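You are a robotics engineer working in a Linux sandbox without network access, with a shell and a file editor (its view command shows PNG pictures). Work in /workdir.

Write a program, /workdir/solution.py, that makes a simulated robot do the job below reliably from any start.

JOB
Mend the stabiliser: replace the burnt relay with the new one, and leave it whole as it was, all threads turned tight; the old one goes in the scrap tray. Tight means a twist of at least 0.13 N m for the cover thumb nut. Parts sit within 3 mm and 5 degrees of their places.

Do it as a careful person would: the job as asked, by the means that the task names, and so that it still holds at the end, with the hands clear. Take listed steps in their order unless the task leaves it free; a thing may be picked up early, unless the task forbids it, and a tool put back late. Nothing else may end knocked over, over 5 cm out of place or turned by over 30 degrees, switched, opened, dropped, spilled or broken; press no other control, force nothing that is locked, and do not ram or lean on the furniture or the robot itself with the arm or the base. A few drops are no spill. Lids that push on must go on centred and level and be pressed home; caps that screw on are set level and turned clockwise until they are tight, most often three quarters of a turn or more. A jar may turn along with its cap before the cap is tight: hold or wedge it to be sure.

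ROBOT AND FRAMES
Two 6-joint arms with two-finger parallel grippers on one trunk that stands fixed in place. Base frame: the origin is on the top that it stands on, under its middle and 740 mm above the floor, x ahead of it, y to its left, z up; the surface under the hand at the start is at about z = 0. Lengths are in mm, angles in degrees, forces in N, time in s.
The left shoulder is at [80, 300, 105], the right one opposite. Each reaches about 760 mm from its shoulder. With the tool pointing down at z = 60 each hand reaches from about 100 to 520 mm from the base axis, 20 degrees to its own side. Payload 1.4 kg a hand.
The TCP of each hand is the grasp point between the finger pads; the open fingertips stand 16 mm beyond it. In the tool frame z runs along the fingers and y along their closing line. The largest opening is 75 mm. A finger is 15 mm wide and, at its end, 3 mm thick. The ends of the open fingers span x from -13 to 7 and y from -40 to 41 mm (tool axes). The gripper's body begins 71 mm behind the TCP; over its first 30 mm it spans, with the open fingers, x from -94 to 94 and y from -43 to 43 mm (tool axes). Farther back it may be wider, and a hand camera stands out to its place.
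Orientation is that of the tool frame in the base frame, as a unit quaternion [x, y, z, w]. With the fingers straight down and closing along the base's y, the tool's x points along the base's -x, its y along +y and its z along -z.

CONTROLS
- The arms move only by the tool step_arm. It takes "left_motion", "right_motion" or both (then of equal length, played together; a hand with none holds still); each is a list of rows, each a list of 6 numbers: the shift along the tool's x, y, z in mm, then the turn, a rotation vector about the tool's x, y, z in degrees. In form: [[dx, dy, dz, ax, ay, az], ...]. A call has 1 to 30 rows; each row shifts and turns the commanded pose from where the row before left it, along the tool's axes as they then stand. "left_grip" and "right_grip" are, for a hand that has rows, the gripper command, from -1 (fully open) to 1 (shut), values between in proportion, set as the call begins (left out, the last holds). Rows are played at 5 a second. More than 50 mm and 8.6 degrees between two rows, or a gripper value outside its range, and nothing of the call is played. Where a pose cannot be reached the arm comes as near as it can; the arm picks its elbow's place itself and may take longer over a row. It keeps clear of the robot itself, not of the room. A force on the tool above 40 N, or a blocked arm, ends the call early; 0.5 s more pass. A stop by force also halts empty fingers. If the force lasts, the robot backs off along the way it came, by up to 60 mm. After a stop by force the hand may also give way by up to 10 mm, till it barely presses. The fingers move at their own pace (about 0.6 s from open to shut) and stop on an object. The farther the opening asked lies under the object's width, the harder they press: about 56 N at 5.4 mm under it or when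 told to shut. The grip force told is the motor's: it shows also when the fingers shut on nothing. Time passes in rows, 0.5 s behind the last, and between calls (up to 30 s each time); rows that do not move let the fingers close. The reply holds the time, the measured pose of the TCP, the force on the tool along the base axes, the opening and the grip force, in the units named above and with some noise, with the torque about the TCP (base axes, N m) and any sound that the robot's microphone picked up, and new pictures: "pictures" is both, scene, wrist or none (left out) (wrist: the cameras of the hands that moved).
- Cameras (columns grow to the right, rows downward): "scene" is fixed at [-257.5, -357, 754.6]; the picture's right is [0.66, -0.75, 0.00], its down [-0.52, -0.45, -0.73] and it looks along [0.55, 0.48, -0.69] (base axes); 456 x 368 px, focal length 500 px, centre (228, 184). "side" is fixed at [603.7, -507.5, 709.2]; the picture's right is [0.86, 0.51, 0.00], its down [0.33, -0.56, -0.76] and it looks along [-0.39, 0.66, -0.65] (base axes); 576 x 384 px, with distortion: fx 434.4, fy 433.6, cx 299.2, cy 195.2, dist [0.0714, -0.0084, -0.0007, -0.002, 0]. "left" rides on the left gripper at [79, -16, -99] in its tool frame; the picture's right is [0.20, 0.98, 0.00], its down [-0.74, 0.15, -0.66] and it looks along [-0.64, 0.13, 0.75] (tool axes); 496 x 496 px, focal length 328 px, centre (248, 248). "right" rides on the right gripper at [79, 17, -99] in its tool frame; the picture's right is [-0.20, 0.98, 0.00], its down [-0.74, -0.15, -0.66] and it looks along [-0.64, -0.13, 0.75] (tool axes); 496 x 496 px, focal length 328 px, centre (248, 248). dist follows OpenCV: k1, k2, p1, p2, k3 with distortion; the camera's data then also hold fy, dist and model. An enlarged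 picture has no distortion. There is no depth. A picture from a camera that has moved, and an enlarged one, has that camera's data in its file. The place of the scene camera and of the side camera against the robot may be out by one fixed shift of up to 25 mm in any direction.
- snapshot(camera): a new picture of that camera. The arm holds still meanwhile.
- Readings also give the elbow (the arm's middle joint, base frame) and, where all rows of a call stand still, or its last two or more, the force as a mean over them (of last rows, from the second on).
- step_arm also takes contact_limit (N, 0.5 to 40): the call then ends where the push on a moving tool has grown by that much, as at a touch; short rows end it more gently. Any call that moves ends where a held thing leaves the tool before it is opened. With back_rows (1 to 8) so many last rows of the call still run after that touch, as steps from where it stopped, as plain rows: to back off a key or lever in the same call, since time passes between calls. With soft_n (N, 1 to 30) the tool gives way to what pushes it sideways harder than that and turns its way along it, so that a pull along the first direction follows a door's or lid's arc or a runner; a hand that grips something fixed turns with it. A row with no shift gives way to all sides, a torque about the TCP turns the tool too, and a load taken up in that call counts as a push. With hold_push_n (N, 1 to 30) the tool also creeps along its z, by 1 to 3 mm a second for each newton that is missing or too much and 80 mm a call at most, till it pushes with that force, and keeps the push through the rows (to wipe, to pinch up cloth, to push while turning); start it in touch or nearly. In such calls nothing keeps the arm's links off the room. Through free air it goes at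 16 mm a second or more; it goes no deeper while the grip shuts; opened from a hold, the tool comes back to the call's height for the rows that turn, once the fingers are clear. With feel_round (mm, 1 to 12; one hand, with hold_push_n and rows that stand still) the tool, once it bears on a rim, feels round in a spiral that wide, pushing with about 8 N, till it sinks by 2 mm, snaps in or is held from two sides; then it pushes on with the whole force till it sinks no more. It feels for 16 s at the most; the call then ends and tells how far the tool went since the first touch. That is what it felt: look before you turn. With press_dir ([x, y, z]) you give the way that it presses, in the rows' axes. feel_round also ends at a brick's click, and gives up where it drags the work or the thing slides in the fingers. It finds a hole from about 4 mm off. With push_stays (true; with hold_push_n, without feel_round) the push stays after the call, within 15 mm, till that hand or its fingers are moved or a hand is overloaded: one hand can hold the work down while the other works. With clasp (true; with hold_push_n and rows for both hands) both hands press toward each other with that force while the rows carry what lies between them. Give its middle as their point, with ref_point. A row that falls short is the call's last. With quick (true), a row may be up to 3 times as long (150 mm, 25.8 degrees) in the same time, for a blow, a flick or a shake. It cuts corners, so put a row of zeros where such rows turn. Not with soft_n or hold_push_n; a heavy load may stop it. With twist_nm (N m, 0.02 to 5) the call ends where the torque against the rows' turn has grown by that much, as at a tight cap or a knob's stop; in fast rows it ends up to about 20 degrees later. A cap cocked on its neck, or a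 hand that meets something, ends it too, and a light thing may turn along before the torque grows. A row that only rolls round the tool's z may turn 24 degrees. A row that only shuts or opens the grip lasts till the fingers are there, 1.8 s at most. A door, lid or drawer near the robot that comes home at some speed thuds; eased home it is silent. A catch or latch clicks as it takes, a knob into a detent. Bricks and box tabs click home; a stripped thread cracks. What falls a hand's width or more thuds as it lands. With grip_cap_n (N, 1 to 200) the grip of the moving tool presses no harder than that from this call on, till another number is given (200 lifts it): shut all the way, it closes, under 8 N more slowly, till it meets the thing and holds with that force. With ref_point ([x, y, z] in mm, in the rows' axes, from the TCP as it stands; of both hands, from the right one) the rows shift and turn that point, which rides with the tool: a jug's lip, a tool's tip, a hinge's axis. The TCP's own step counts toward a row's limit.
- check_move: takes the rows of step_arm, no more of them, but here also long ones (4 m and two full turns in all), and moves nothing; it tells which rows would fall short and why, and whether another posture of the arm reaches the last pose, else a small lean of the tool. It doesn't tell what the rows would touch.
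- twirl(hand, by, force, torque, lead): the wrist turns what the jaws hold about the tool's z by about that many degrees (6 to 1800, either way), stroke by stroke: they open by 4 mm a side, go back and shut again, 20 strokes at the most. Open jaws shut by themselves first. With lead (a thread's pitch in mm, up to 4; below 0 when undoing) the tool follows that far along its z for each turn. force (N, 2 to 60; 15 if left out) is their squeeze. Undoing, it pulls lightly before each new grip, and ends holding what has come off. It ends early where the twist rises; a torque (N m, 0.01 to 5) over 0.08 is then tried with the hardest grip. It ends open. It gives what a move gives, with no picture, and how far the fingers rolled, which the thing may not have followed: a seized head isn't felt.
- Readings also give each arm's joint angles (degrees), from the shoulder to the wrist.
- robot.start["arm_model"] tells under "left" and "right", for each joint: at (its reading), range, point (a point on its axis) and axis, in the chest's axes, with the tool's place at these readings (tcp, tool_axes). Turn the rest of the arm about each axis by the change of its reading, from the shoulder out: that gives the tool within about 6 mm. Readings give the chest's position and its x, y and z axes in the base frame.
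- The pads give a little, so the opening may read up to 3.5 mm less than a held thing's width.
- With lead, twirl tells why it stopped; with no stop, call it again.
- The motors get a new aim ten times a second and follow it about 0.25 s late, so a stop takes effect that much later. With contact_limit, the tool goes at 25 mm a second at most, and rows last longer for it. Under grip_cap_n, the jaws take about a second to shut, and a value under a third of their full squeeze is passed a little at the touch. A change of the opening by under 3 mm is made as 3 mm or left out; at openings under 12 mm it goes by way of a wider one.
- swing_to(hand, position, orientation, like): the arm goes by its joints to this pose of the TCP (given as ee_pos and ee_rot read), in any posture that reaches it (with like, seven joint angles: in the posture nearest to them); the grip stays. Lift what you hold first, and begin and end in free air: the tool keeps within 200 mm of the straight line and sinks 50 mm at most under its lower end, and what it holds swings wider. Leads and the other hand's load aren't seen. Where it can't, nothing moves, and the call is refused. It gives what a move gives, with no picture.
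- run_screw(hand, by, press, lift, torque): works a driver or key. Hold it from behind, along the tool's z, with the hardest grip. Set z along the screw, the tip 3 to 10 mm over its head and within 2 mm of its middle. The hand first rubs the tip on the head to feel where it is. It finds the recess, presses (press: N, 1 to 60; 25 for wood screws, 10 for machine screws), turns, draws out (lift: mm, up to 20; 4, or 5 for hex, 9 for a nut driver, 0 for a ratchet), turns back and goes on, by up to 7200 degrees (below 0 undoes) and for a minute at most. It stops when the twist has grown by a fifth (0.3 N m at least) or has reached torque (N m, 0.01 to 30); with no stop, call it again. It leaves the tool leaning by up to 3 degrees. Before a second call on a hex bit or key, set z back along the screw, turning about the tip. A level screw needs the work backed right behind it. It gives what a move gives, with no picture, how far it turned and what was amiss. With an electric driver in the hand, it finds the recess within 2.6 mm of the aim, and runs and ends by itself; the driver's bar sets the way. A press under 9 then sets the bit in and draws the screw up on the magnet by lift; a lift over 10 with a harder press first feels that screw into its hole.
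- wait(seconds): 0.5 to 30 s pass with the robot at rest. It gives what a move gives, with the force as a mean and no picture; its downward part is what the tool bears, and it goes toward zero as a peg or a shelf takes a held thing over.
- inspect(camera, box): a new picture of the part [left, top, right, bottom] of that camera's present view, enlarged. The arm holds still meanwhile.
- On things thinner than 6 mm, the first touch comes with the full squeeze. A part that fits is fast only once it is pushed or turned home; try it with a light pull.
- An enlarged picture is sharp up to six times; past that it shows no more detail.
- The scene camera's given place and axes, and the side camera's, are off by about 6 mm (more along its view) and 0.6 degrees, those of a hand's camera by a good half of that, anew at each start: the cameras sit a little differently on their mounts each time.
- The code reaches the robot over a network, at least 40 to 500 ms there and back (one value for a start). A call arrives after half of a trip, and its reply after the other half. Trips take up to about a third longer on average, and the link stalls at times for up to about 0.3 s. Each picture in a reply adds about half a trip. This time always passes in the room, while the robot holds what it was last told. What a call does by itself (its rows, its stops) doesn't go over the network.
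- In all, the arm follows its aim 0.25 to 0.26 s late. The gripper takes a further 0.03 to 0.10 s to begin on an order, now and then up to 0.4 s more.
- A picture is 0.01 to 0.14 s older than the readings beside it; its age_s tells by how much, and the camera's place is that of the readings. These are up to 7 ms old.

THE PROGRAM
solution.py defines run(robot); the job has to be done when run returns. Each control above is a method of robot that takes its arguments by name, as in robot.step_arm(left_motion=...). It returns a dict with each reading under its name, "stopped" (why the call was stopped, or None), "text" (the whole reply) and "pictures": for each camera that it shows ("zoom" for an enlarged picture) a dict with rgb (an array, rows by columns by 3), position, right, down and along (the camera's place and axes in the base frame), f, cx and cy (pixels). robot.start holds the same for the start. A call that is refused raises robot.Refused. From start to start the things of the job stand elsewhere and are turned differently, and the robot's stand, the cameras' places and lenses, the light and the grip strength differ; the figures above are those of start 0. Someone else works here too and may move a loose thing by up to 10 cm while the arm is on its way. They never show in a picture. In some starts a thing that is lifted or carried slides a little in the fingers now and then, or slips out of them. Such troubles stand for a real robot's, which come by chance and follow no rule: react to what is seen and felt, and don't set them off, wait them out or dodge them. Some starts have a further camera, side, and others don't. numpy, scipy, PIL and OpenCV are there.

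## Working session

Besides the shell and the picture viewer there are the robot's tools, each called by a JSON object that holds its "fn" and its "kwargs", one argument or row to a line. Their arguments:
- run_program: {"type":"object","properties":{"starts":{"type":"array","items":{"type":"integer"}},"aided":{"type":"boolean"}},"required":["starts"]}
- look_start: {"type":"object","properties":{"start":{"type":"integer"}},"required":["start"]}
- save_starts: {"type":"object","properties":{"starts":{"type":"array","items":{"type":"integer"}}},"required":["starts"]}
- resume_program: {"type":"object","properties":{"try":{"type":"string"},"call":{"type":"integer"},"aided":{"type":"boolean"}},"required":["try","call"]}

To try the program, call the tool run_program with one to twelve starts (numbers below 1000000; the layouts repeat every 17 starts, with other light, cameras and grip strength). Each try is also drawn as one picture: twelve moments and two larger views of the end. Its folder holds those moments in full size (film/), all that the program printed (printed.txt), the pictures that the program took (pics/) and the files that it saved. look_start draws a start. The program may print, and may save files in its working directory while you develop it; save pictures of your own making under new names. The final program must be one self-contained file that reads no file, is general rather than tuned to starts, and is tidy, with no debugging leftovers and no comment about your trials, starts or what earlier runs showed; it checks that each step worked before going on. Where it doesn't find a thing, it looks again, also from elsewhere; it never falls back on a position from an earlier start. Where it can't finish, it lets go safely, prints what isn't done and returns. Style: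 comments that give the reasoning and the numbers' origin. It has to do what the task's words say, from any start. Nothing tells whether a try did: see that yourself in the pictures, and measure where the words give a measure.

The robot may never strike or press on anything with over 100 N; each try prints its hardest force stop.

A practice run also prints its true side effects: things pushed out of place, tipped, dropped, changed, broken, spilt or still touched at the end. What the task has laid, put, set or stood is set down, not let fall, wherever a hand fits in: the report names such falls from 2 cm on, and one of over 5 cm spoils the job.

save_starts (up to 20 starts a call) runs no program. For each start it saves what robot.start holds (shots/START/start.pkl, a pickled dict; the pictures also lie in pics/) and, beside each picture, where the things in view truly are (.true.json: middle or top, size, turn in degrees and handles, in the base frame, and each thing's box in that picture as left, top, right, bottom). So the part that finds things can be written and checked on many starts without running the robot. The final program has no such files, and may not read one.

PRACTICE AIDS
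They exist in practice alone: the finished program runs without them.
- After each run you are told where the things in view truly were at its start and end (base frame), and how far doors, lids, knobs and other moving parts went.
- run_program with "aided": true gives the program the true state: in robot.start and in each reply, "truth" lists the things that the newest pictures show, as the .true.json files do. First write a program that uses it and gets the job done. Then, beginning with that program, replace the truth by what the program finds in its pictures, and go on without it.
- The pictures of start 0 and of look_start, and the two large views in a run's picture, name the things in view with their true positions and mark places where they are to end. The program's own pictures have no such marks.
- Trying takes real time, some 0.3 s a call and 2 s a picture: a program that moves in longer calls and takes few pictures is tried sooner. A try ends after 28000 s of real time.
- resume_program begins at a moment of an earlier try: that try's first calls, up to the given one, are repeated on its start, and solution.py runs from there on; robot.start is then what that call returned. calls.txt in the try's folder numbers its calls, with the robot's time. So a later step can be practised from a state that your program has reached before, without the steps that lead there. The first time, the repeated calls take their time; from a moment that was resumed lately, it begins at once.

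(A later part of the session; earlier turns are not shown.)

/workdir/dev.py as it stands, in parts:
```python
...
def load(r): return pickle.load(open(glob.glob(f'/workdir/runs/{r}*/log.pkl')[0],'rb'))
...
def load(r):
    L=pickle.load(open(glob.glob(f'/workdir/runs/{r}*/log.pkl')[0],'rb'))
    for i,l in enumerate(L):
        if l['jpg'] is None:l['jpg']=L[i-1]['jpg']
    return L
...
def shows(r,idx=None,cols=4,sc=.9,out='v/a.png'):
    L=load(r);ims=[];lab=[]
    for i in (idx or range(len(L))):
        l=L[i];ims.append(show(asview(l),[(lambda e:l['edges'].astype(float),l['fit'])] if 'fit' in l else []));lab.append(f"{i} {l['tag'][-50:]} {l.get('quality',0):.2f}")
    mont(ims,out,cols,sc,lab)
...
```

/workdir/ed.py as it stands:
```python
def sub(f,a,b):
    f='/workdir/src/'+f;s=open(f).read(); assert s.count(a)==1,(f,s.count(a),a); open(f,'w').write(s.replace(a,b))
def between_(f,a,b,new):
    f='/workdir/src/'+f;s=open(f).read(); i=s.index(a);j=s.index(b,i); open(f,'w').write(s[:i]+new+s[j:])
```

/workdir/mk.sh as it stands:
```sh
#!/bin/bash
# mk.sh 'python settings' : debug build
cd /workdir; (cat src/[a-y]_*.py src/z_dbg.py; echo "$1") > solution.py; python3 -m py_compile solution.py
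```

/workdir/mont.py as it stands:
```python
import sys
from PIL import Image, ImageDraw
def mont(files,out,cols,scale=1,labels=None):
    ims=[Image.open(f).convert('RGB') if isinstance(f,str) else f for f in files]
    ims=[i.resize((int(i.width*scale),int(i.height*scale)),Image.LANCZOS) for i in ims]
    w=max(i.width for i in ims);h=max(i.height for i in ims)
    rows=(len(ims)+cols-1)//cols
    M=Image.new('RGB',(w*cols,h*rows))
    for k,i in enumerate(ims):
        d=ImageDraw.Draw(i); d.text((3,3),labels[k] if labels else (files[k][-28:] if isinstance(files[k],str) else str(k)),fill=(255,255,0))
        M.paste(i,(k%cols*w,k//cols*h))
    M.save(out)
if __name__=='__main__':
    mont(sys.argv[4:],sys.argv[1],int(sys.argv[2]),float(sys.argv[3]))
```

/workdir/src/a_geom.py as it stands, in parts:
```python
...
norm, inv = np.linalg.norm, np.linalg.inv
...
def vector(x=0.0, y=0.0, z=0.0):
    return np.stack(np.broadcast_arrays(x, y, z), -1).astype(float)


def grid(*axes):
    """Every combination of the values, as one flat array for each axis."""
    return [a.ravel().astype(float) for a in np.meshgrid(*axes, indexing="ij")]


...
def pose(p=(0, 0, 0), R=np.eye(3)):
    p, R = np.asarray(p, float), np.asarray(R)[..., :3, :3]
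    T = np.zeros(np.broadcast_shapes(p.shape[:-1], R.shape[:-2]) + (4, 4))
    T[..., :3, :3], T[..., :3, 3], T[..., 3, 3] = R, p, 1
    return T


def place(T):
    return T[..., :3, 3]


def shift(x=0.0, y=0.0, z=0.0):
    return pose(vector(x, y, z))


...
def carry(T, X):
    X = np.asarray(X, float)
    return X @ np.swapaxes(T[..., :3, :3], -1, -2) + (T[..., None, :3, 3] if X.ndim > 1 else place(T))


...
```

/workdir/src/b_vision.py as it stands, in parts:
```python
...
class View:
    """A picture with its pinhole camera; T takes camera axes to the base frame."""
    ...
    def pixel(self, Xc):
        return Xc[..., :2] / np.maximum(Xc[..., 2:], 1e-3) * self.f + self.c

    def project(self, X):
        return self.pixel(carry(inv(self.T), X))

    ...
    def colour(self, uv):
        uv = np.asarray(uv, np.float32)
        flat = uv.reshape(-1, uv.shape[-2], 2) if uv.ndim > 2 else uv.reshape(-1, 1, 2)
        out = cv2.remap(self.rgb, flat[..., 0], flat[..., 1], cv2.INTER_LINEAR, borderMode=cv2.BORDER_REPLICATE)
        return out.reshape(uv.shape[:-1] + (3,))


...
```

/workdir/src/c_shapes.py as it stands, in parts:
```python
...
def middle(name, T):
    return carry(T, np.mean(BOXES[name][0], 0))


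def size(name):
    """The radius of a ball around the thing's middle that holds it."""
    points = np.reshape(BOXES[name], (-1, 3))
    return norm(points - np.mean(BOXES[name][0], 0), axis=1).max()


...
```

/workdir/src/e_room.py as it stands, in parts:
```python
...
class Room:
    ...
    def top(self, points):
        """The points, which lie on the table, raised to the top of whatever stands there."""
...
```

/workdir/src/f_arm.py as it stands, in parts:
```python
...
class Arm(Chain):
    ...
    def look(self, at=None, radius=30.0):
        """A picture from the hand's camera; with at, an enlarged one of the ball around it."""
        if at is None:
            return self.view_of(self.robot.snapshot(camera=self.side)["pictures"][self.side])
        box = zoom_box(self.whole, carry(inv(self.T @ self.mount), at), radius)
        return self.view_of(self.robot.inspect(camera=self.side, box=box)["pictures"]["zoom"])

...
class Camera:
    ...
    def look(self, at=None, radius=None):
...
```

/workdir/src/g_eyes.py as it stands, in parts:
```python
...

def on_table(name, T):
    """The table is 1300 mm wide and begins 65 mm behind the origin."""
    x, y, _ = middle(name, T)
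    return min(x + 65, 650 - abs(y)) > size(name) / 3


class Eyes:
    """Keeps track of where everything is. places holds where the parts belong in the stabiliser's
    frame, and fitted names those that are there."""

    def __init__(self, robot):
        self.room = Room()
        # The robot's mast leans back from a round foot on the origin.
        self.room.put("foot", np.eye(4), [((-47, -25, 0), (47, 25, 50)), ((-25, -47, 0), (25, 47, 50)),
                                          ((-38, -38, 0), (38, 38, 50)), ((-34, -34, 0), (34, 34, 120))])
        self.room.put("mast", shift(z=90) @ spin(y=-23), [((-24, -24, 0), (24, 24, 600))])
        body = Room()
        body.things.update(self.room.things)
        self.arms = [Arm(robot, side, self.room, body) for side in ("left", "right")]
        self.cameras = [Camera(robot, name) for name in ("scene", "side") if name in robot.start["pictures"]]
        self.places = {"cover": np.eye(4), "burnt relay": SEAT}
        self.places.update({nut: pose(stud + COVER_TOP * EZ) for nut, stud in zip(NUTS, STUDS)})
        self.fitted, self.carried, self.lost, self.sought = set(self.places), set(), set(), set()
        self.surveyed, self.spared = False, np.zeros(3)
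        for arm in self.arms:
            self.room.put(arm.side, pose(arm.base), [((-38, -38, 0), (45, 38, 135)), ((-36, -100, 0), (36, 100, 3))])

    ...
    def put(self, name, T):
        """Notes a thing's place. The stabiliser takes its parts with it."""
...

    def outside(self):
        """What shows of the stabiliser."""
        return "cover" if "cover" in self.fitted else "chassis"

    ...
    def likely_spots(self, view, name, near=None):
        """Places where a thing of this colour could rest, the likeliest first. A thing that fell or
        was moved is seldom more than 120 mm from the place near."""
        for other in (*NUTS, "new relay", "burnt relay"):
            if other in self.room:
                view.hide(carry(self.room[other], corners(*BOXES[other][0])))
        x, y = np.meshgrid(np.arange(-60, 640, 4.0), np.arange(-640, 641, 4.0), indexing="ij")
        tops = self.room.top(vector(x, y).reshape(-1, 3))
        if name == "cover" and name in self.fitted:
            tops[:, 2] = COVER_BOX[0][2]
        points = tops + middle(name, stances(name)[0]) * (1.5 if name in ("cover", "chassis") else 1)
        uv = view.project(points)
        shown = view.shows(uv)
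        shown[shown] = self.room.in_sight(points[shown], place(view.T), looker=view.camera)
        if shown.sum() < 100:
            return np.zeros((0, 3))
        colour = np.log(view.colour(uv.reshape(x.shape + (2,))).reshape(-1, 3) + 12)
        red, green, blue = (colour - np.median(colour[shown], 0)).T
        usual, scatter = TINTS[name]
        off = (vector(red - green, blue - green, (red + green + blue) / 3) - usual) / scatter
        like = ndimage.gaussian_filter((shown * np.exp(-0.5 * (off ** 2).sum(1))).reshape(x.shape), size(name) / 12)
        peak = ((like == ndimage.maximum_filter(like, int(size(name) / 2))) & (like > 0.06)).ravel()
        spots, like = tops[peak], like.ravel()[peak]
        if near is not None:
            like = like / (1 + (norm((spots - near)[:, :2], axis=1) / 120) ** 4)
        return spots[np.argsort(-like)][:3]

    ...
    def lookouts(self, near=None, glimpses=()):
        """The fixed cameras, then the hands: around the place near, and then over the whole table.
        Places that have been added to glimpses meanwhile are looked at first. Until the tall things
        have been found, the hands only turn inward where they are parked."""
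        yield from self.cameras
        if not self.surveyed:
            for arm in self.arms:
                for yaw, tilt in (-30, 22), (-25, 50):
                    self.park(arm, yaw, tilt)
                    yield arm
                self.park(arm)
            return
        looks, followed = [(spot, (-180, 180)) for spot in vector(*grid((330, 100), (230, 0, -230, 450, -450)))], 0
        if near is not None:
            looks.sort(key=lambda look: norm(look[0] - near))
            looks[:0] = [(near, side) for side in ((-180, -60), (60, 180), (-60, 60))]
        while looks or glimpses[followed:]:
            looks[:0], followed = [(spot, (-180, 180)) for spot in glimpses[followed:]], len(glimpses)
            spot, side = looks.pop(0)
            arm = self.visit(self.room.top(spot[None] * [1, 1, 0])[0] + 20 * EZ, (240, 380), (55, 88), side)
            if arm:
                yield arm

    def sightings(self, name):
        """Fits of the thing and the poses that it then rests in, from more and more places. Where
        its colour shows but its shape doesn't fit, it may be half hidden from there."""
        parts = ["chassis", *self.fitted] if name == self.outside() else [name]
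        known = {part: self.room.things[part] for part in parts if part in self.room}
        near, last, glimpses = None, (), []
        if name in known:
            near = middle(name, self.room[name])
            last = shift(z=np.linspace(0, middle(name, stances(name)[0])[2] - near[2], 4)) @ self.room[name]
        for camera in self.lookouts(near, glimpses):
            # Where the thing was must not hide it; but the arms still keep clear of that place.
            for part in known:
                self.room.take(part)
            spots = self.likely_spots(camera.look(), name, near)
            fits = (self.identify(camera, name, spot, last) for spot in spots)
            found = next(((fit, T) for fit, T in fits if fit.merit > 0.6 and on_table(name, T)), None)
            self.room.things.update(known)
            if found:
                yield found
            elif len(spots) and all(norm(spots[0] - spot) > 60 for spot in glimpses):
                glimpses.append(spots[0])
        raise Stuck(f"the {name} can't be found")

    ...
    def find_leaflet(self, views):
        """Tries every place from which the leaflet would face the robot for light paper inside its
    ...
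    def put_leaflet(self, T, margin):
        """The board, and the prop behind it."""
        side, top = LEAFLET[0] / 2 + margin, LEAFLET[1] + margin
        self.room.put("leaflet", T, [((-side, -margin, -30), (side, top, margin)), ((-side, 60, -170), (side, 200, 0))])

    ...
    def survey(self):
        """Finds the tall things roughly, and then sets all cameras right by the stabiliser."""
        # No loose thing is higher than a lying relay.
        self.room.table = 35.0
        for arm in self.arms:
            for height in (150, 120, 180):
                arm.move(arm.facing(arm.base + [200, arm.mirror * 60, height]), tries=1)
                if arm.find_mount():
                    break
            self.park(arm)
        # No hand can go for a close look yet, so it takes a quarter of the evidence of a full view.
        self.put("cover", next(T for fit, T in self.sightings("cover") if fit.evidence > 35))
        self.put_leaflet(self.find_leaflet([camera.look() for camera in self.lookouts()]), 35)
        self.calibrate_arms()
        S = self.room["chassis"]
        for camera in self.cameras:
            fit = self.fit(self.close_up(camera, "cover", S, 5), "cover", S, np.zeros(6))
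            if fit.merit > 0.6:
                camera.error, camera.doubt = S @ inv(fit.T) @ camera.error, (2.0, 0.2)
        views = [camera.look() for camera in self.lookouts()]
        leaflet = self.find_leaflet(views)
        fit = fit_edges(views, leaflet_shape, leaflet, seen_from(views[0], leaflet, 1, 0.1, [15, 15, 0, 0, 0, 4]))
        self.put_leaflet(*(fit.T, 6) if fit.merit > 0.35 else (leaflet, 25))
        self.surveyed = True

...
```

```bash
cd /workdir && awk '/== 3/{f=1} f' runs/063_start155/log.txt | grep -v stroke | cut -c1-170 | head -90; ls runs/063_start155 runs/063_start155/film; cat src/e_room.py
```

```text
== 3 undo the second nut call 165 t 262.3 real 294
   [174] undo/confirm cover 0.91 103 [ 1.4 -0.9 -0.1  0.1 -0.1 -0.3]
   [175] undo/confirm cover 0.81 95 [ 0.5  0.3 -0.3  0.1 -0.1  0.1]
   ! 368.5 stopped in row 7 (right hand): the held thing left the tool; the commanded pose is now the measured one thud undo/put_aside/leave/set_down/carry_over/go
Trouble: the second nut slipped out of the fingers. @>/undo/put_aside/leave/w/set_down/carry_over/go/follow/trace/play/play
   [202] identify scene cover [ 252.  -144.    45.6] 0.84 92 [254.1 -89.9  83.8] 0
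   [203] recover/find_again/find/study/confirm cover 0.85 169 [-0.2  0.4  0.1  0.1  0.1 -0.1]
  found cover 382.8 [254.  -89.6  83.8] 0 truth ([253.0, -90.0, 99.0], -90.0, 0)
Trouble: the second nut can't be found. @recover/find_again/w/find/sightings
   [230] identify scene cover [ 252.  -144.    45.6] 0.84 93 [253.7 -89.3  83.8] 0
   [231] recover/find_again/find/study/confirm cover 0.87 181 [ 0.5  0.1  0.1  0.2 -0.  -0.1]
  found cover 468.9 [254.2 -89.4  83.8] 0 truth ([253.0, -90.0, 99.0], -90.0, 0)
   [405] identify left second nut [ 312. -148.  122.] 0.52 53 [ 316.6 -151.3  133.2] 90
Trouble: the second nut can't be found. @recover/find_again/w/find/sightings
   [432] identify scene cover [ 252.  -148.    45.6] 0.85 92 [253.8 -89.4  83.8] 0
   [433] recover/find_again/find/study/confirm cover 0.89 187 [ 0.7  0.6  0.2  0.1 -0.1 -0.1]
  found cover 562.4 [254.5 -89.   83.8] 0 truth ([253.0, -90.0, 99.0], -90.0, 0)
   [607] identify left second nut [ 312. -156.  122.] 0.51 61 [ 318.9 -151.2  133.2] 90
Trouble: the second nut can't be found. @recover/find_again/w/find/sightings
   [634] identify scene cover [ 252.  -144.    45.6] 0.85 93 [254.  -89.7  83.8] 0
   [635] recover/find_again/find/study/confirm cover 0.83 180 [ 0.7  0.4  0.3  0.1 -0.1 -0.1]
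  found cover 658.6 [254.7 -89.6  83.8] 0 truth ([253.0, -90.0, 99.0], -90.0, 0)
   [809] identify left second nut [ 312. -144.  122.] 0.33 78 [ 310.6 -136.2  128.5] 180
Trouble: the second nut can't be found. @recover/find_again/w/find/sightings
   [836] identify scene cover [ 252.  -144.    45.6] 0.83 93 [253.9 -89.6  83.8] 0
   [837] recover/find_again/find/study/confirm cover 0.87 176 [-0.1  1.2  0.3  0.2 -0.  -0. ]
  found cover 752.7 [253.8 -88.6  83.8] 0 truth ([253.0, -90.0, 99.0], -90.0, 0)
Trouble: the second nut can't be found. @recover/find_again/w/find/sightings
NOT DONE undo the second nut
runs/063_start155:
calls.txt
film
film.png
log.pkl
log.txt
pics
printed.txt
solution.py
states.pkl
steps.txt

runs/063_start155/film:
00_0s.png
01_41s.png
02_84s.png
03_127s.png
04_204s.png
05_281s.png
06_405s.png
07_496s.png
08_563s.png
09_659s.png
10_747s.png
11_838s.png

# --------------------------------------------------------------- obstacles

class Stuck(Exception):
    """A step that can't be finished; the text tells what went wrong."""


class Lost(Stuck):
    """A thing isn't where it was thought to be."""

    def __init__(self, name, why):
        super().__init__(f"the {name} {why}")
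        self.name = name


def beads(a, b, first, last, n):
    """n balls (x, y, z, radius) from a to b, their radius going from first to last."""
    return np.linspace([*a, first], [*b, last], n)


def balls_of(boxes, wanted):
    """Balls of about that radius which together fill the boxes."""
    out = []
    for low, high in boxes:
        extent = np.subtract(high, low)
        radius = min(wanted, extent.min() / 2)
        axes = [np.linspace(a + radius, b - radius, int(np.ceil((b - a - 2 * radius) / (1.5 * wanted))) + 1)
                for a, b in zip(low, high)]
        centres = vector(*grid(*axes))
        out.append(np.c_[centres, np.full(len(centres), 1.25 * radius)])
    return np.vstack(out)


def carry_balls(T, balls):
    centres = carry(T, balls[:, :3])
    return np.concatenate([centres, np.broadcast_to(balls[:, 3:], centres.shape[:-1] + (1,))], -1)


def ball_gap(a, b):
    """The least gap between two sets of balls."""
    A, B = a[..., :3], b[..., :3]
    square = (A ** 2).sum(-1)[..., None] + (B ** 2).sum(-1)[..., None, :] - 2 * A @ np.swapaxes(B, -1, -2)
    return (np.sqrt(np.maximum(square, 0)) - a[..., 3:] - b[..., None, :, 3]).min((-1, -2))


class Room:
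    """What stands on the table, by name: each thing is a pose and some boxes in its own axes.
    While small things may lie anywhere, the table counts as being as high as they are."""

    def __init__(self):
        self.things, self.arms, self.table = {}, [], 0.0

    def __getitem__(self, name):
        return self.things[name][0]

    def __contains__(self, name):
        return name in self.things

    def put(self, name, T, boxes=None):
        self.things[name] = (T, np.array(BOXES[name] if boxes is None else boxes, float))

    def take(self, name):
        self.things.pop(name, None)

    def gap(self, balls, skip=()):
        """The least gap between the balls and any thing; below 0 where they meet."""
        gap = np.full(balls.shape[:-1], np.inf) if "table" in skip else balls[..., 2] - self.table
        for name, (T, boxes) in self.things.items():
            if name not in skip:
                X = carry(inv(T), balls[..., :3])
                for low, high in boxes:
                    x, y, z = (np.maximum(low[k] - X[..., k], X[..., k] - high[k]) for k in range(3))
                    outside = np.sqrt(np.maximum(x, 0) ** 2 + np.maximum(y, 0) ** 2 + np.maximum(z, 0) ** 2)
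                    gap = np.minimum(gap, outside + np.minimum(np.maximum(np.maximum(x, y), z), 0))
        return (gap - balls[..., 3]).min(-1)

    def top(self, points):
        """The points, which lie on the table, raised to the top of whatever stands there."""
        tops = points.copy()
        for name, (T, boxes) in self.things.items():
            if name in BOXES and T[2, 2] > 0.99:
                X = carry(inv(T), points)[..., :2]
                for low, high in boxes:
                    within = ((X > low[:2]) & (X < high[:2])).all(-1)
                    tops[within, 2] = np.maximum(tops[within, 2], T[2, 3] + high[2])
        return tops

    def in_sight(self, points, eye, skip=(), looker=None):
        """Which of the points show from eye past the things and the arms. What the looker's own
        hand hides is marked in its pictures."""
        clear = np.ones(len(points), bool)
        for name, (T, boxes) in self.things.items():
            if name not in skip:
                clear &= ~blocked(carry(inv(T), points), carry(inv(T), eye), boxes)
        for arm in self.arms:
            *links, hand, load = arm.bulk_now()
            balls = np.vstack([*links, load] + [hand] * (arm is not looker))
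            along = unit(points - eye) @ (balls[:, :3] - eye).T
            met = ((balls[:, :3] - eye) ** 2).sum(1) - along ** 2 < balls[:, 3] ** 2
            clear &= ~(met & (along > 0) & (along < norm(points - eye, axis=1)[:, None])).any(1)
        return clear
```

View /workdir/runs/063_start155/film.png

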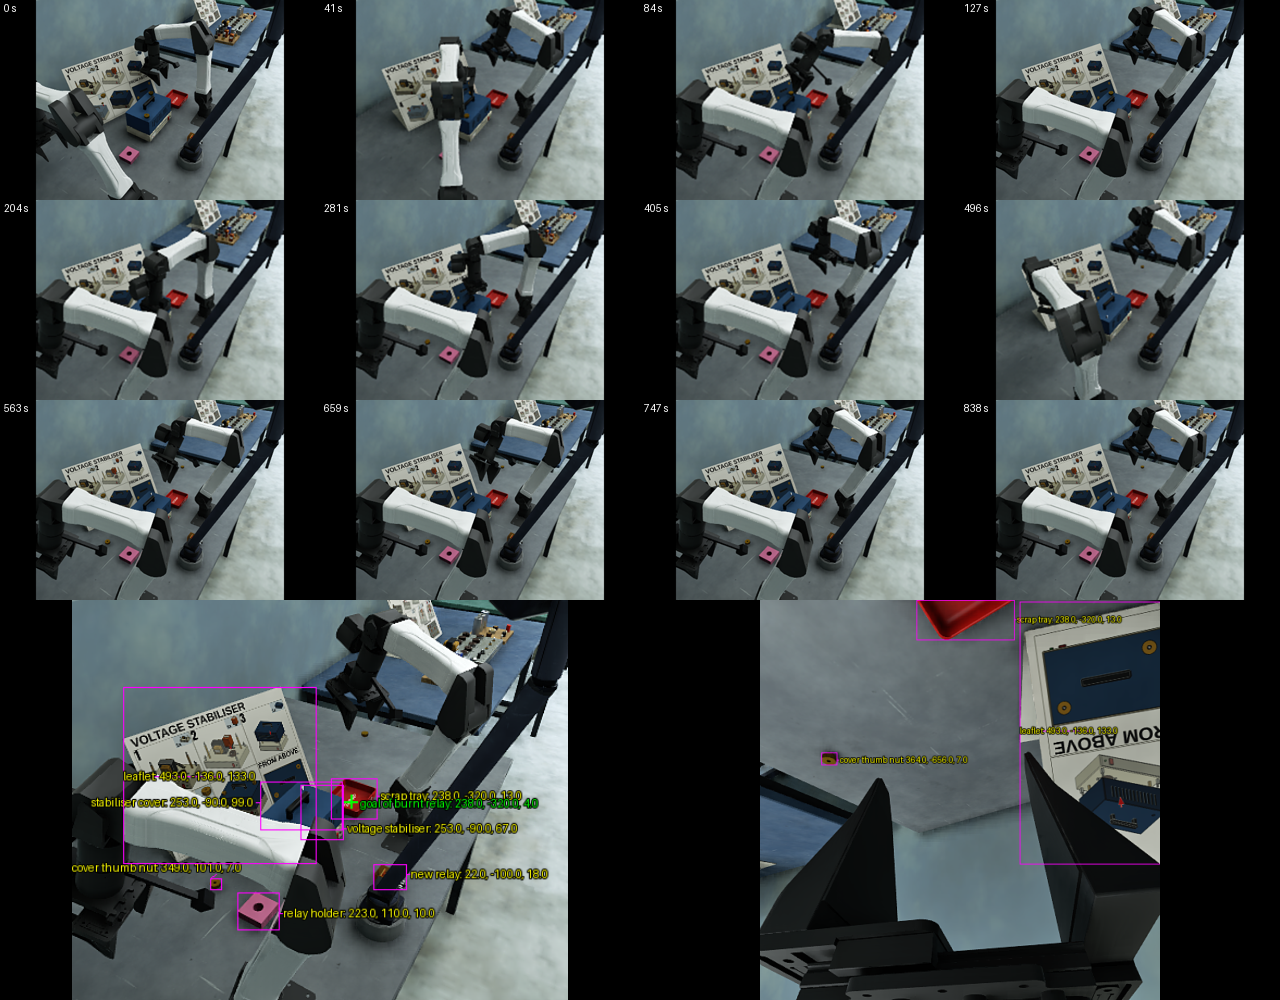

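```bash
cd /workdir && ls shots | tr '\n' ' ' | cut -c1-600; cat > x/t1.py <<'EOF'
exec(open('dev.py').read().split("if __name__")[0])
ims=[];lab=[]
for s in STARTS:
    st=pickle.load(open(f'shots/{s}/start.pkl','rb'))
    for cam in ('scene','side'):
        if cam not in st['pictures']:continue
        v=View(st['pictures'][cam]);im=cv2.resize(np.uint8(np.clip(v.rgb,0,255)),None,fx=1.3,fy=1.3)
        def ln(a,b,c):
            X=np.linspace(a,b,200);Xc=carry(inv(v.T),X);uv=v.pixel(Xc)[Xc[:,2]>50]*1.3
            for p in uv[::3]:
                if abs(p).max()<3000:cv2.circle(im,tuple(int(x) for x in p),1,c,-1)
        for y,c in((650,(255,0,0)),(750,(0,255,0)),(850,(0,255,255))):
            for sg in(1,-1):ln((-65,sg*y,0),(900,sg*y,0),c)
        for x,c in((-65,(255,255,0)),(640,(255,0,0)),(740,(0,255,0)),(840,(0,255,255))):ln((x,-850,0),(x,850,0),c)
        ims.append(Image.fromarray(im));lab.append(f'{s} {cam}')
mont(ims[:12],'v/a.png',3,1,lab[:12])
EOF
python3 -c "STARTS=[0,1,2,6,7,8,10,11,13,16];exec(open('x/t1.py').read())"
```

```text
0 1 10 11 12 13 14 15 16 2 3 4 5 6 7 8 9 
```

View /workdir/v/a.png

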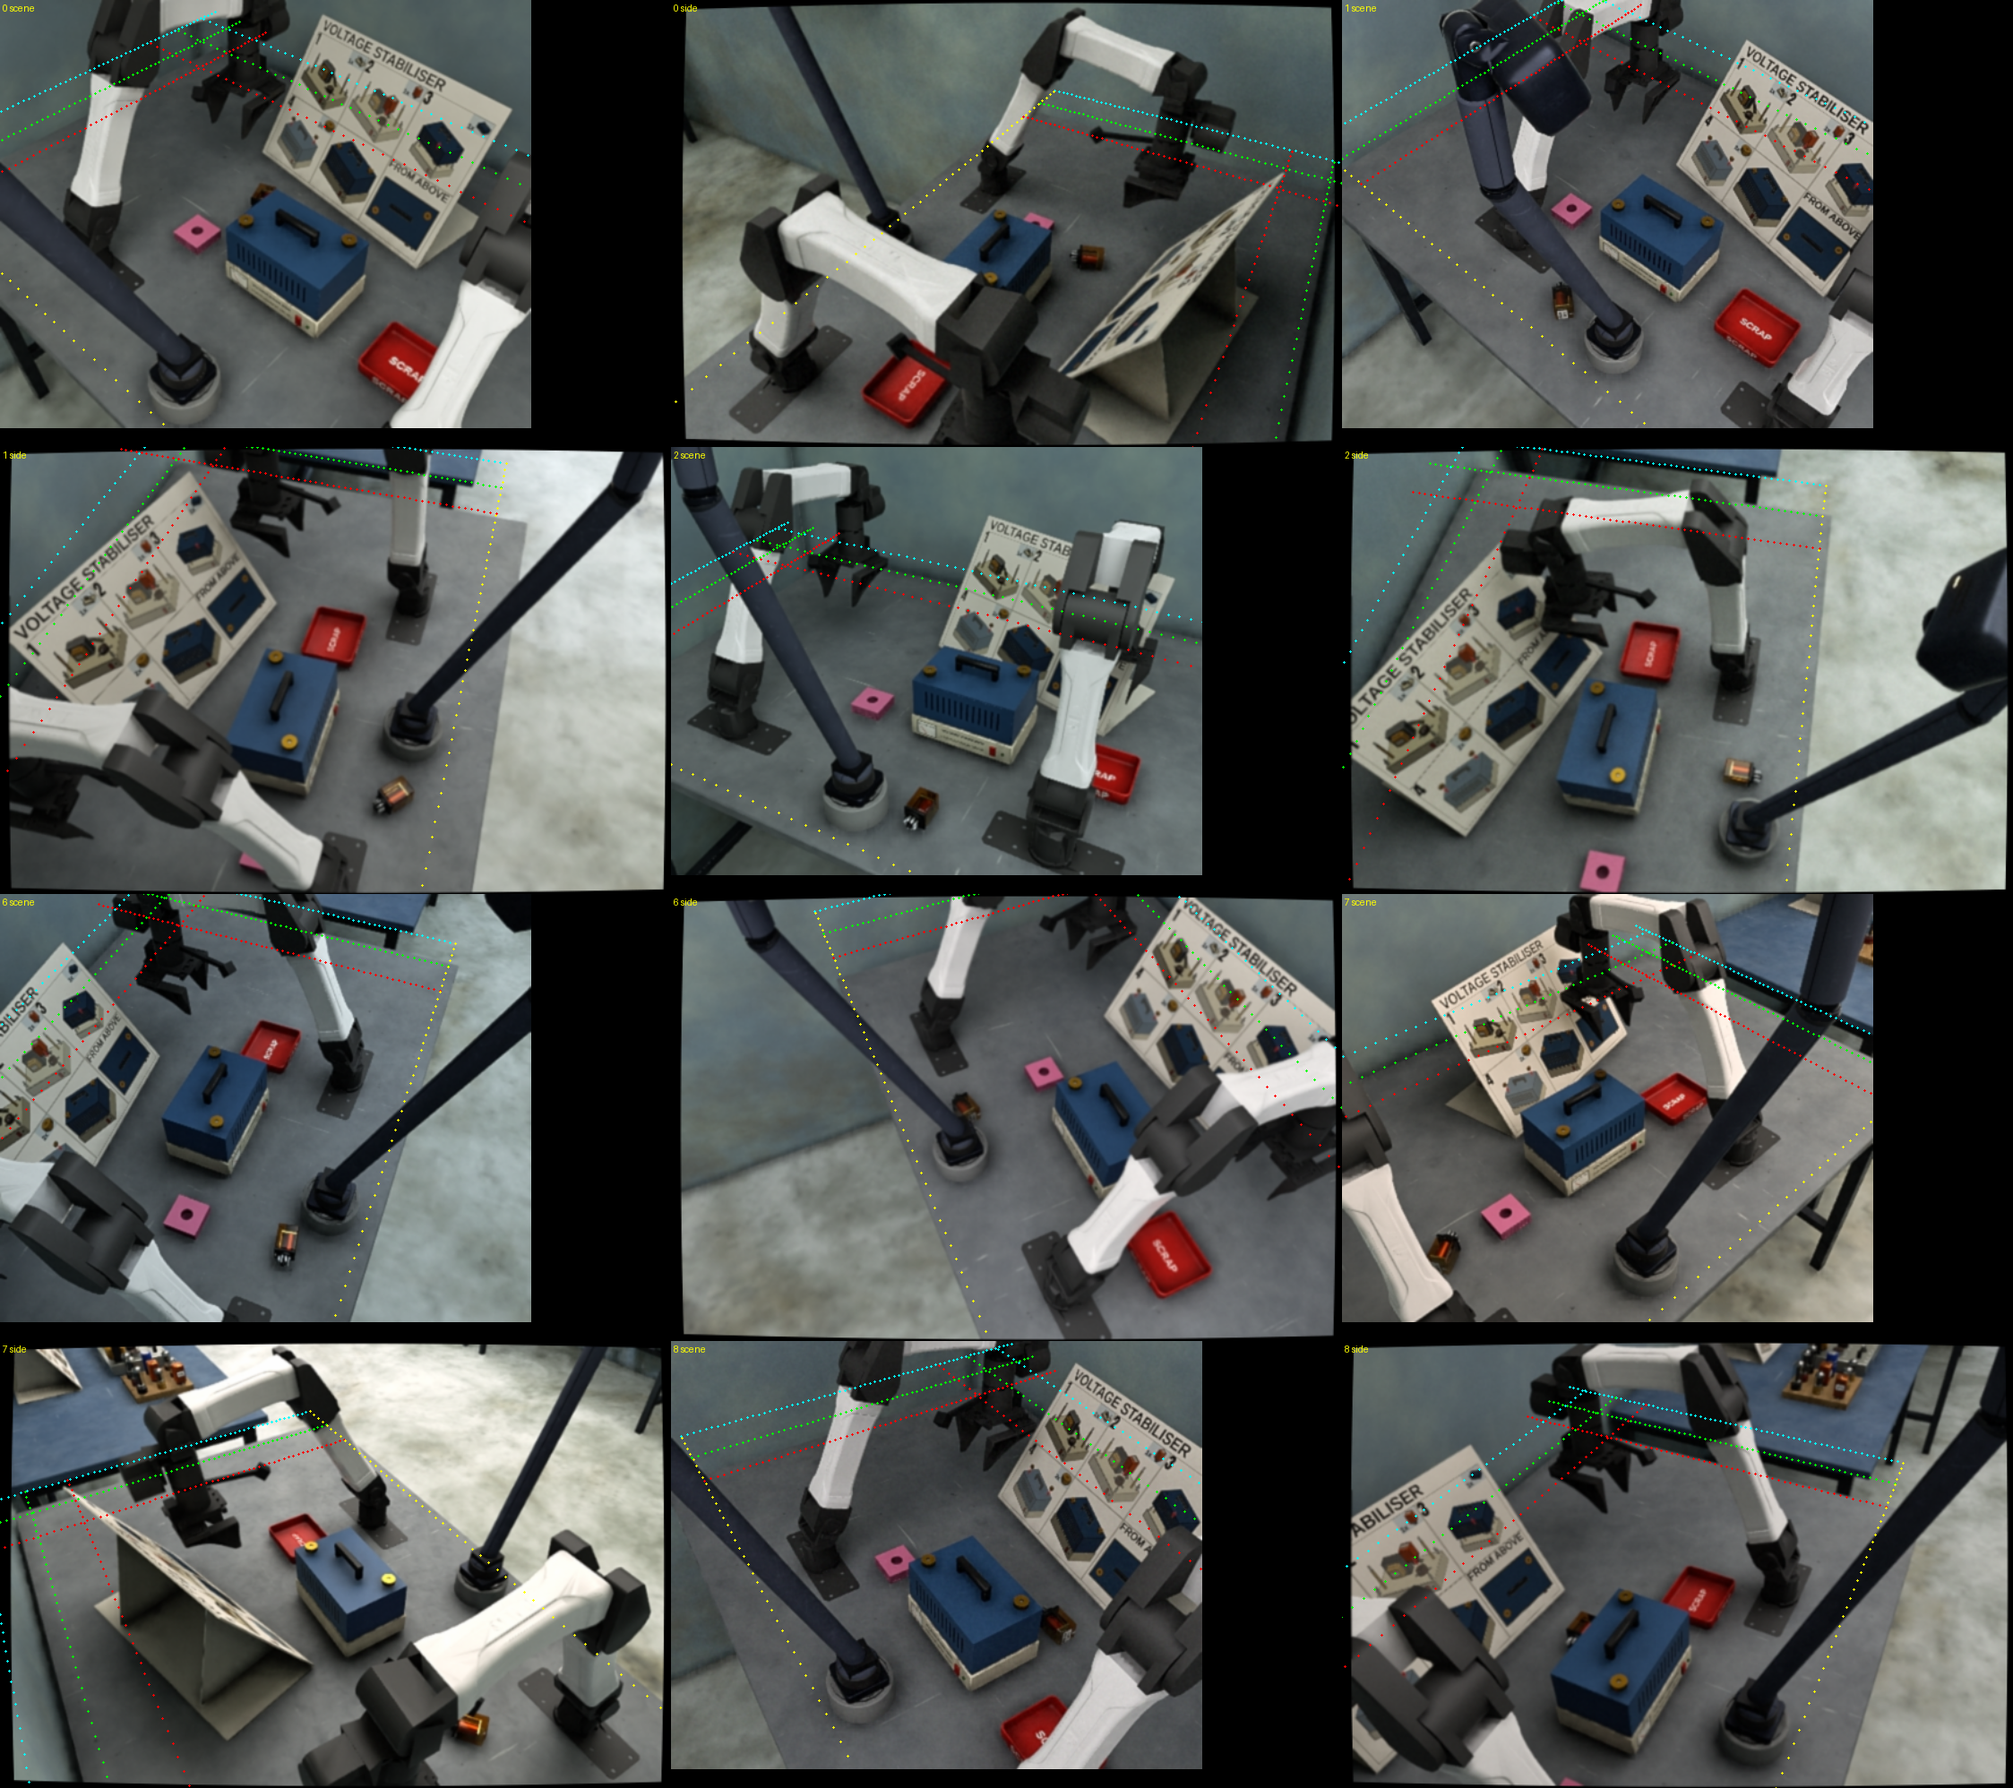

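```bash
cd /workdir && cat > x/t2.py <<'EOF'
exec(open('dev.py').read().split("if __name__")[0])
ST={0:(253,10),1:(203,60),2:(253,-90),3:(253,10),4:(253,10),5:(253,10),6:(253,-90),7:(253,-90),8:(203,10),9:(253,10),10:(203,60),11:(253,-90),12:(253,10),13:(203,60),14:(253,10),15:(253,10),16:(253,-90)}
x,y=np.meshgrid(np.arange(650,-450,-3.),np.arange(850,-950,-3.),indexing='ij')
ims=[];lab=[]
for s in STARTS:
    st=pickle.load(open(f'shots/{s}/start.pkl','rb'));tiles=[]
    for cam in ('scene','side'):
        if cam not in st['pictures']:continue
        v=View(st['pictures'][cam]);P=vector(x+ST[s][0],y+ST[s][1]);uv=v.project(P);im=v.colour(uv)*v.shows(uv)[...,None]
        im=np.uint8(255*(np.clip(im,0,255)/255)**.7)
        for yy in(650,-650):im[::4,int((850-yy)/3)]=(255,0,0)
        for xx in(-330,500):im[int((650-xx)/3),::4]=(255,0,0)
        ims.append(Image.fromarray(im));lab.append(f'{s} {cam}')
mont(ims[:15],'v/a.png',3,1,lab[:15])
EOF
python3 -c "STARTS=[0,1,2,6,7,8,10,16];exec(open('x/t2.py').read())"
```

```text
(no output)
```

View /workdir/v/a.png

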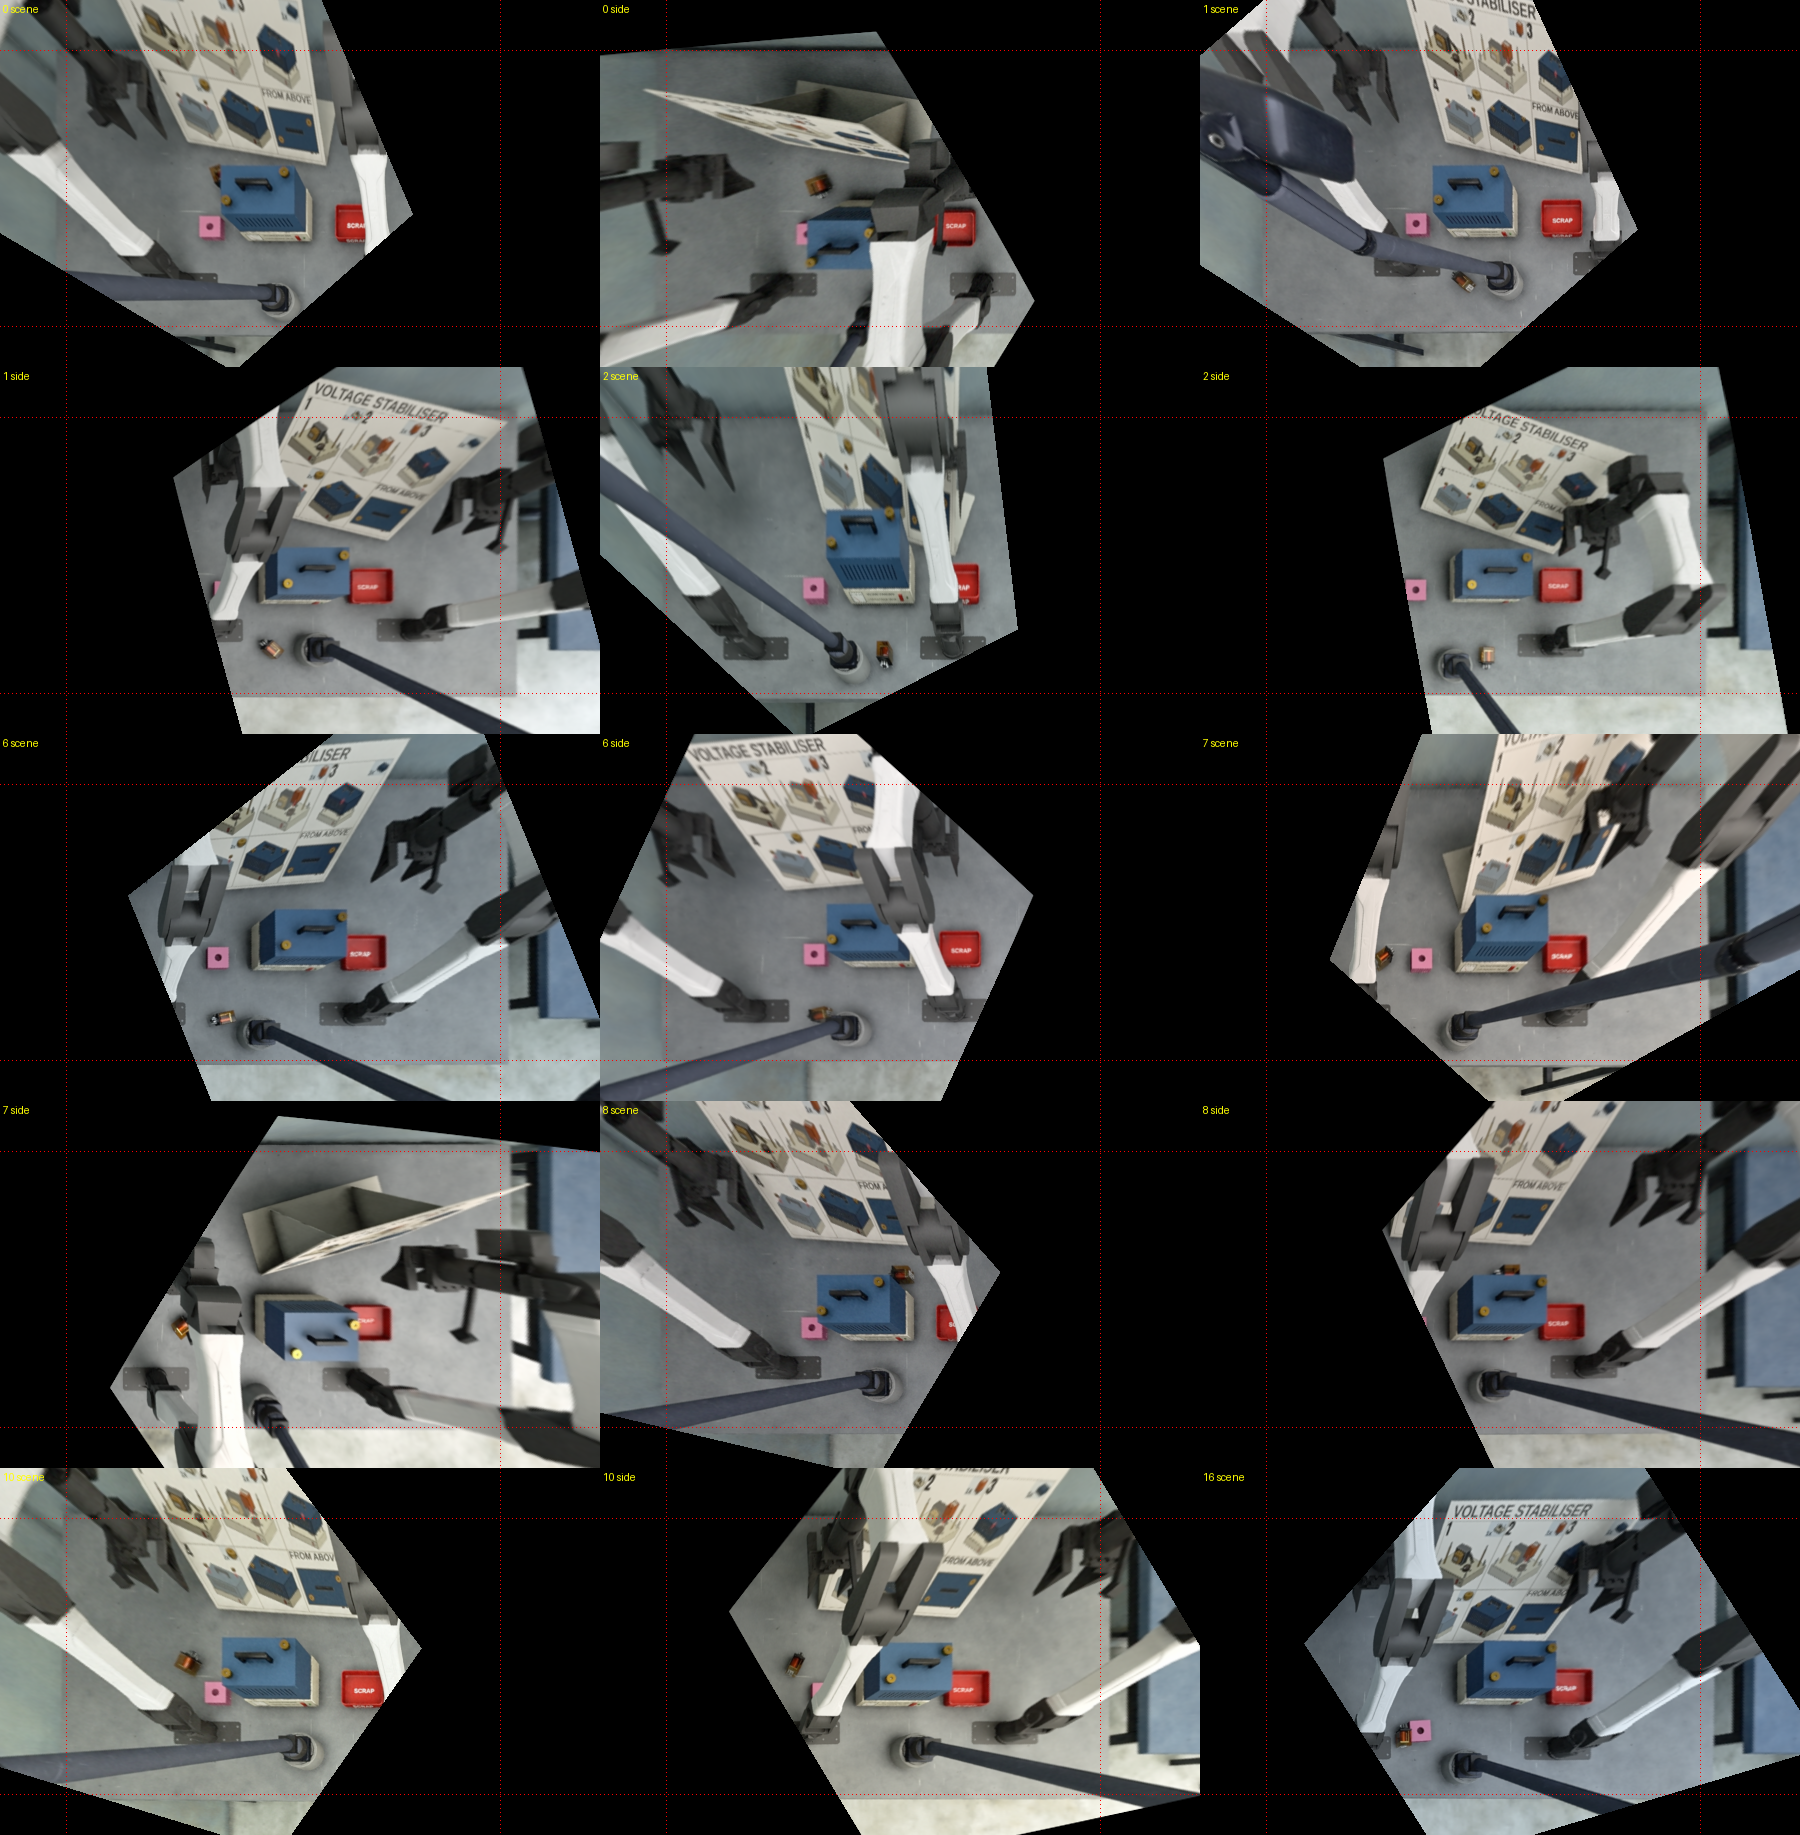

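```bash
cd /workdir && python3 - <<'EOF'
exec(open('/workdir/ed.py').read())
between_('g_eyes.py','def on_table(name, T):','class Eyes:','''# The table's corners, counted from the stabiliser. Walls rise from its far edge and its left end.
TABLE = np.array([(-345, -675), (515, 660)])
WALL_BOXES = ((515, -2000, 0), (900, 2000, 2000)), ((-2000, 660, 0), (2000, 1000, 2000))


''')
sub('g_eyes.py','''        body.things.update(self.room.things)
''','''        body.things.update(self.room.things)
        # Until the stabiliser has been found, it is taken to stand in the middle of the hands' reach.
        self.room.put("walls", shift(250), WALL_BOXES)
''')
sub('g_eyes.py','''    def outside(self):''','''    def on_table(self, name, T):
        spot = (middle(name, T) - place(self.room["walls"]))[:2]
        return min(*(spot - TABLE[0]), *(TABLE[1] - spot)) > size(name) / 3

    def outside(self):''')
sub('g_eyes.py','fit.merit > 0.6 and on_table(name, T)','fit.merit > 0.6 and self.on_table(name, T)')
sub('g_eyes.py','''        x, y = np.meshgrid(np.arange(-60, 640, 4.0), np.arange(-640, 641, 4.0), indexing="ij")
        tops = self.room.top(vector(x, y).reshape(-1, 3))
''','''        x, y = np.meshgrid(*(np.arange(low + 10, high - 10, 4.0) for low, high in TABLE.T), indexing="ij")
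        tops = self.room.top(carry(self.room["walls"], vector(x, y).reshape(-1, 3)))
''')
sub('g_eyes.py','''        looks, followed = [(spot, (-180, 180)) for spot in vector(*grid((330, 100), (230, 0, -230, 450, -450)))], 0
''','''        spots = carry(self.room["walls"], vector(*grid((90, -140), (250, 0, -250, 500, -500))))
        looks, followed = [(spot, (-180, 180)) for spot in spots], 0
''')
sub('g_eyes.py','''        self.put_leaflet(self.find_leaflet([camera.look() for camera in self.lookouts()]), 35)
''','''        self.room.put("walls", pose(place(self.room["chassis"])), WALL_BOXES)
        self.put_leaflet(self.find_leaflet([camera.look() for camera in self.lookouts()]), 35)
''')
sub('e_room.py','''            if name not in skip:
                clear &=''','''            if name not in (*skip, "walls"):
                clear &=''')
EOF
sed -n 1,32p src/g_eyes.py; sed -n '/def find(self/,/def find_leaflet/p' src/g_eyes.py; tail -3 runs/063_start155/calls.txt; grep -n "^== " runs/063_start155/log.txt; grep -n "368.5" runs/063_start155/steps.txt | cut -c1-250
```

```text
# ----------------------------------------------------------- finding things

def settled(name, old, new):
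    """The resting pose old, slid and turned on its level top as near to the pose new as it gets."""
    before, after = middle(name, old), middle(name, new)
    return shift(*after[:2]) @ spin(z=rotvec(new @ inv(old))[2]) @ shift(*-before[:2]) @ old


# The table's corners, counted from the stabiliser. Walls rise from its far edge and its left end.
TABLE = np.array([(-345, -675), (515, 660)])
WALL_BOXES = ((515, -2000, 0), (900, 2000, 2000)), ((-2000, 660, 0), (2000, 1000, 2000))


class Eyes:
    """Keeps track of where everything is. places holds where the parts belong in the stabiliser's
    frame, and fitted names those that are there."""

    def __init__(self, robot):
        self.room = Room()
        # The robot's mast leans back from a round foot on the origin.
        self.room.put("foot", np.eye(4), [((-47, -25, 0), (47, 25, 50)), ((-25, -47, 0), (25, 47, 50)),
                                          ((-38, -38, 0), (38, 38, 50)), ((-34, -34, 0), (34, 34, 120))])
        self.room.put("mast", shift(z=90) @ spin(y=-23), [((-24, -24, 0), (24, 24, 600))])
        body = Room()
        body.things.update(self.room.things)
        # Until the stabiliser has been found, it is taken to stand in the middle of the hands' reach.
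        self.room.put("walls", shift(250), WALL_BOXES)
        self.arms = [Arm(robot, side, self.room, body) for side in ("left", "right")]
        self.cameras = [Camera(robot, name) for name in ("scene", "side") if name in robot.start["pictures"]]
        self.places = {"cover": np.eye(4), "burnt relay": SEAT}
    def find(self, name):
        """Searches until a close look bears a sighting out, and returns the camera of that look."""
        things = dict(self.room.things)
        for _, T in self.sightings(name):
            self.put(name, T)
            try:
                return self.study(name)
            except Lost:
                self.room.things = dict(things)

    def find_again(self, name):
        """A fitted part has either been moved with the stabiliser or has come out of it, and a
        loose one may have dropped back into its place. A nut can be told from its twin only if
        the stabiliser's place is sure."""
        self.sought.add(name)
        if name in ("chassis", *self.fitted, *NUTS):
            camera = self.find(self.outside())
        if name in ("chassis", *self.fitted):
            if name in ("chassis", "cover"):
                return
            home = self.home(name)
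            if self.fit(self.close_up(camera, name, home, 2), name, home, [1, 1, 1, 1, 1, 2]).merit > 0.45:
                return
            self.fitted.discard(name)
            self.carried.add(name)
        self.find(name)
        if name in self.places and name != "cover" and self.room[name][2, 2] > 0.99:
            if (abs(place(inv(self.home(name)) @ self.room[name])) < [3, 3, 12]).all():
                self.fitted.add(name)

    def find_leaflet(self, views):
530 835.6 s step_arm
531 837.0 s step_arm
532 838.2 s step_arm
1:== 0 survey the table call 0 t 0 real 0
11:== 1 find the parts call 78 t 122.2 real 106
22:== 2 undo the first nut call 99 t 144.3 real 144
40:== 3 undo the second nut call 165 t 262.3 real 294
164:216 368.5 undo/put_aside/leave/set_down/carry_over/go r n7 p[355.6, -370.0, 156.8] f[-0.9, 0.9, 0.1] o0.0 q[ -5   1   0  96  77  90 -94] | right joints allow a turn about the tool's z of: [220.0, -20.0] / heard: thud / stopped in row 7 (right han
```

```bash
cd /workdir && ./mk.sh '
RESUME=("063_start155",3)
_rs=restore
def restore(robot,st):
    j=_rs(robot,st);n="second nut"
    j.room.put("walls",pose(place(j.room["chassis"])),WALL_BOXES)
    j.fitted.discard(n);j.carried.add(n);j.room.put(n,shift(355,-370,137));j.lost.add(n);j.spare_a_place()
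    j.recover();return j
'
```

```text
(no output)
```

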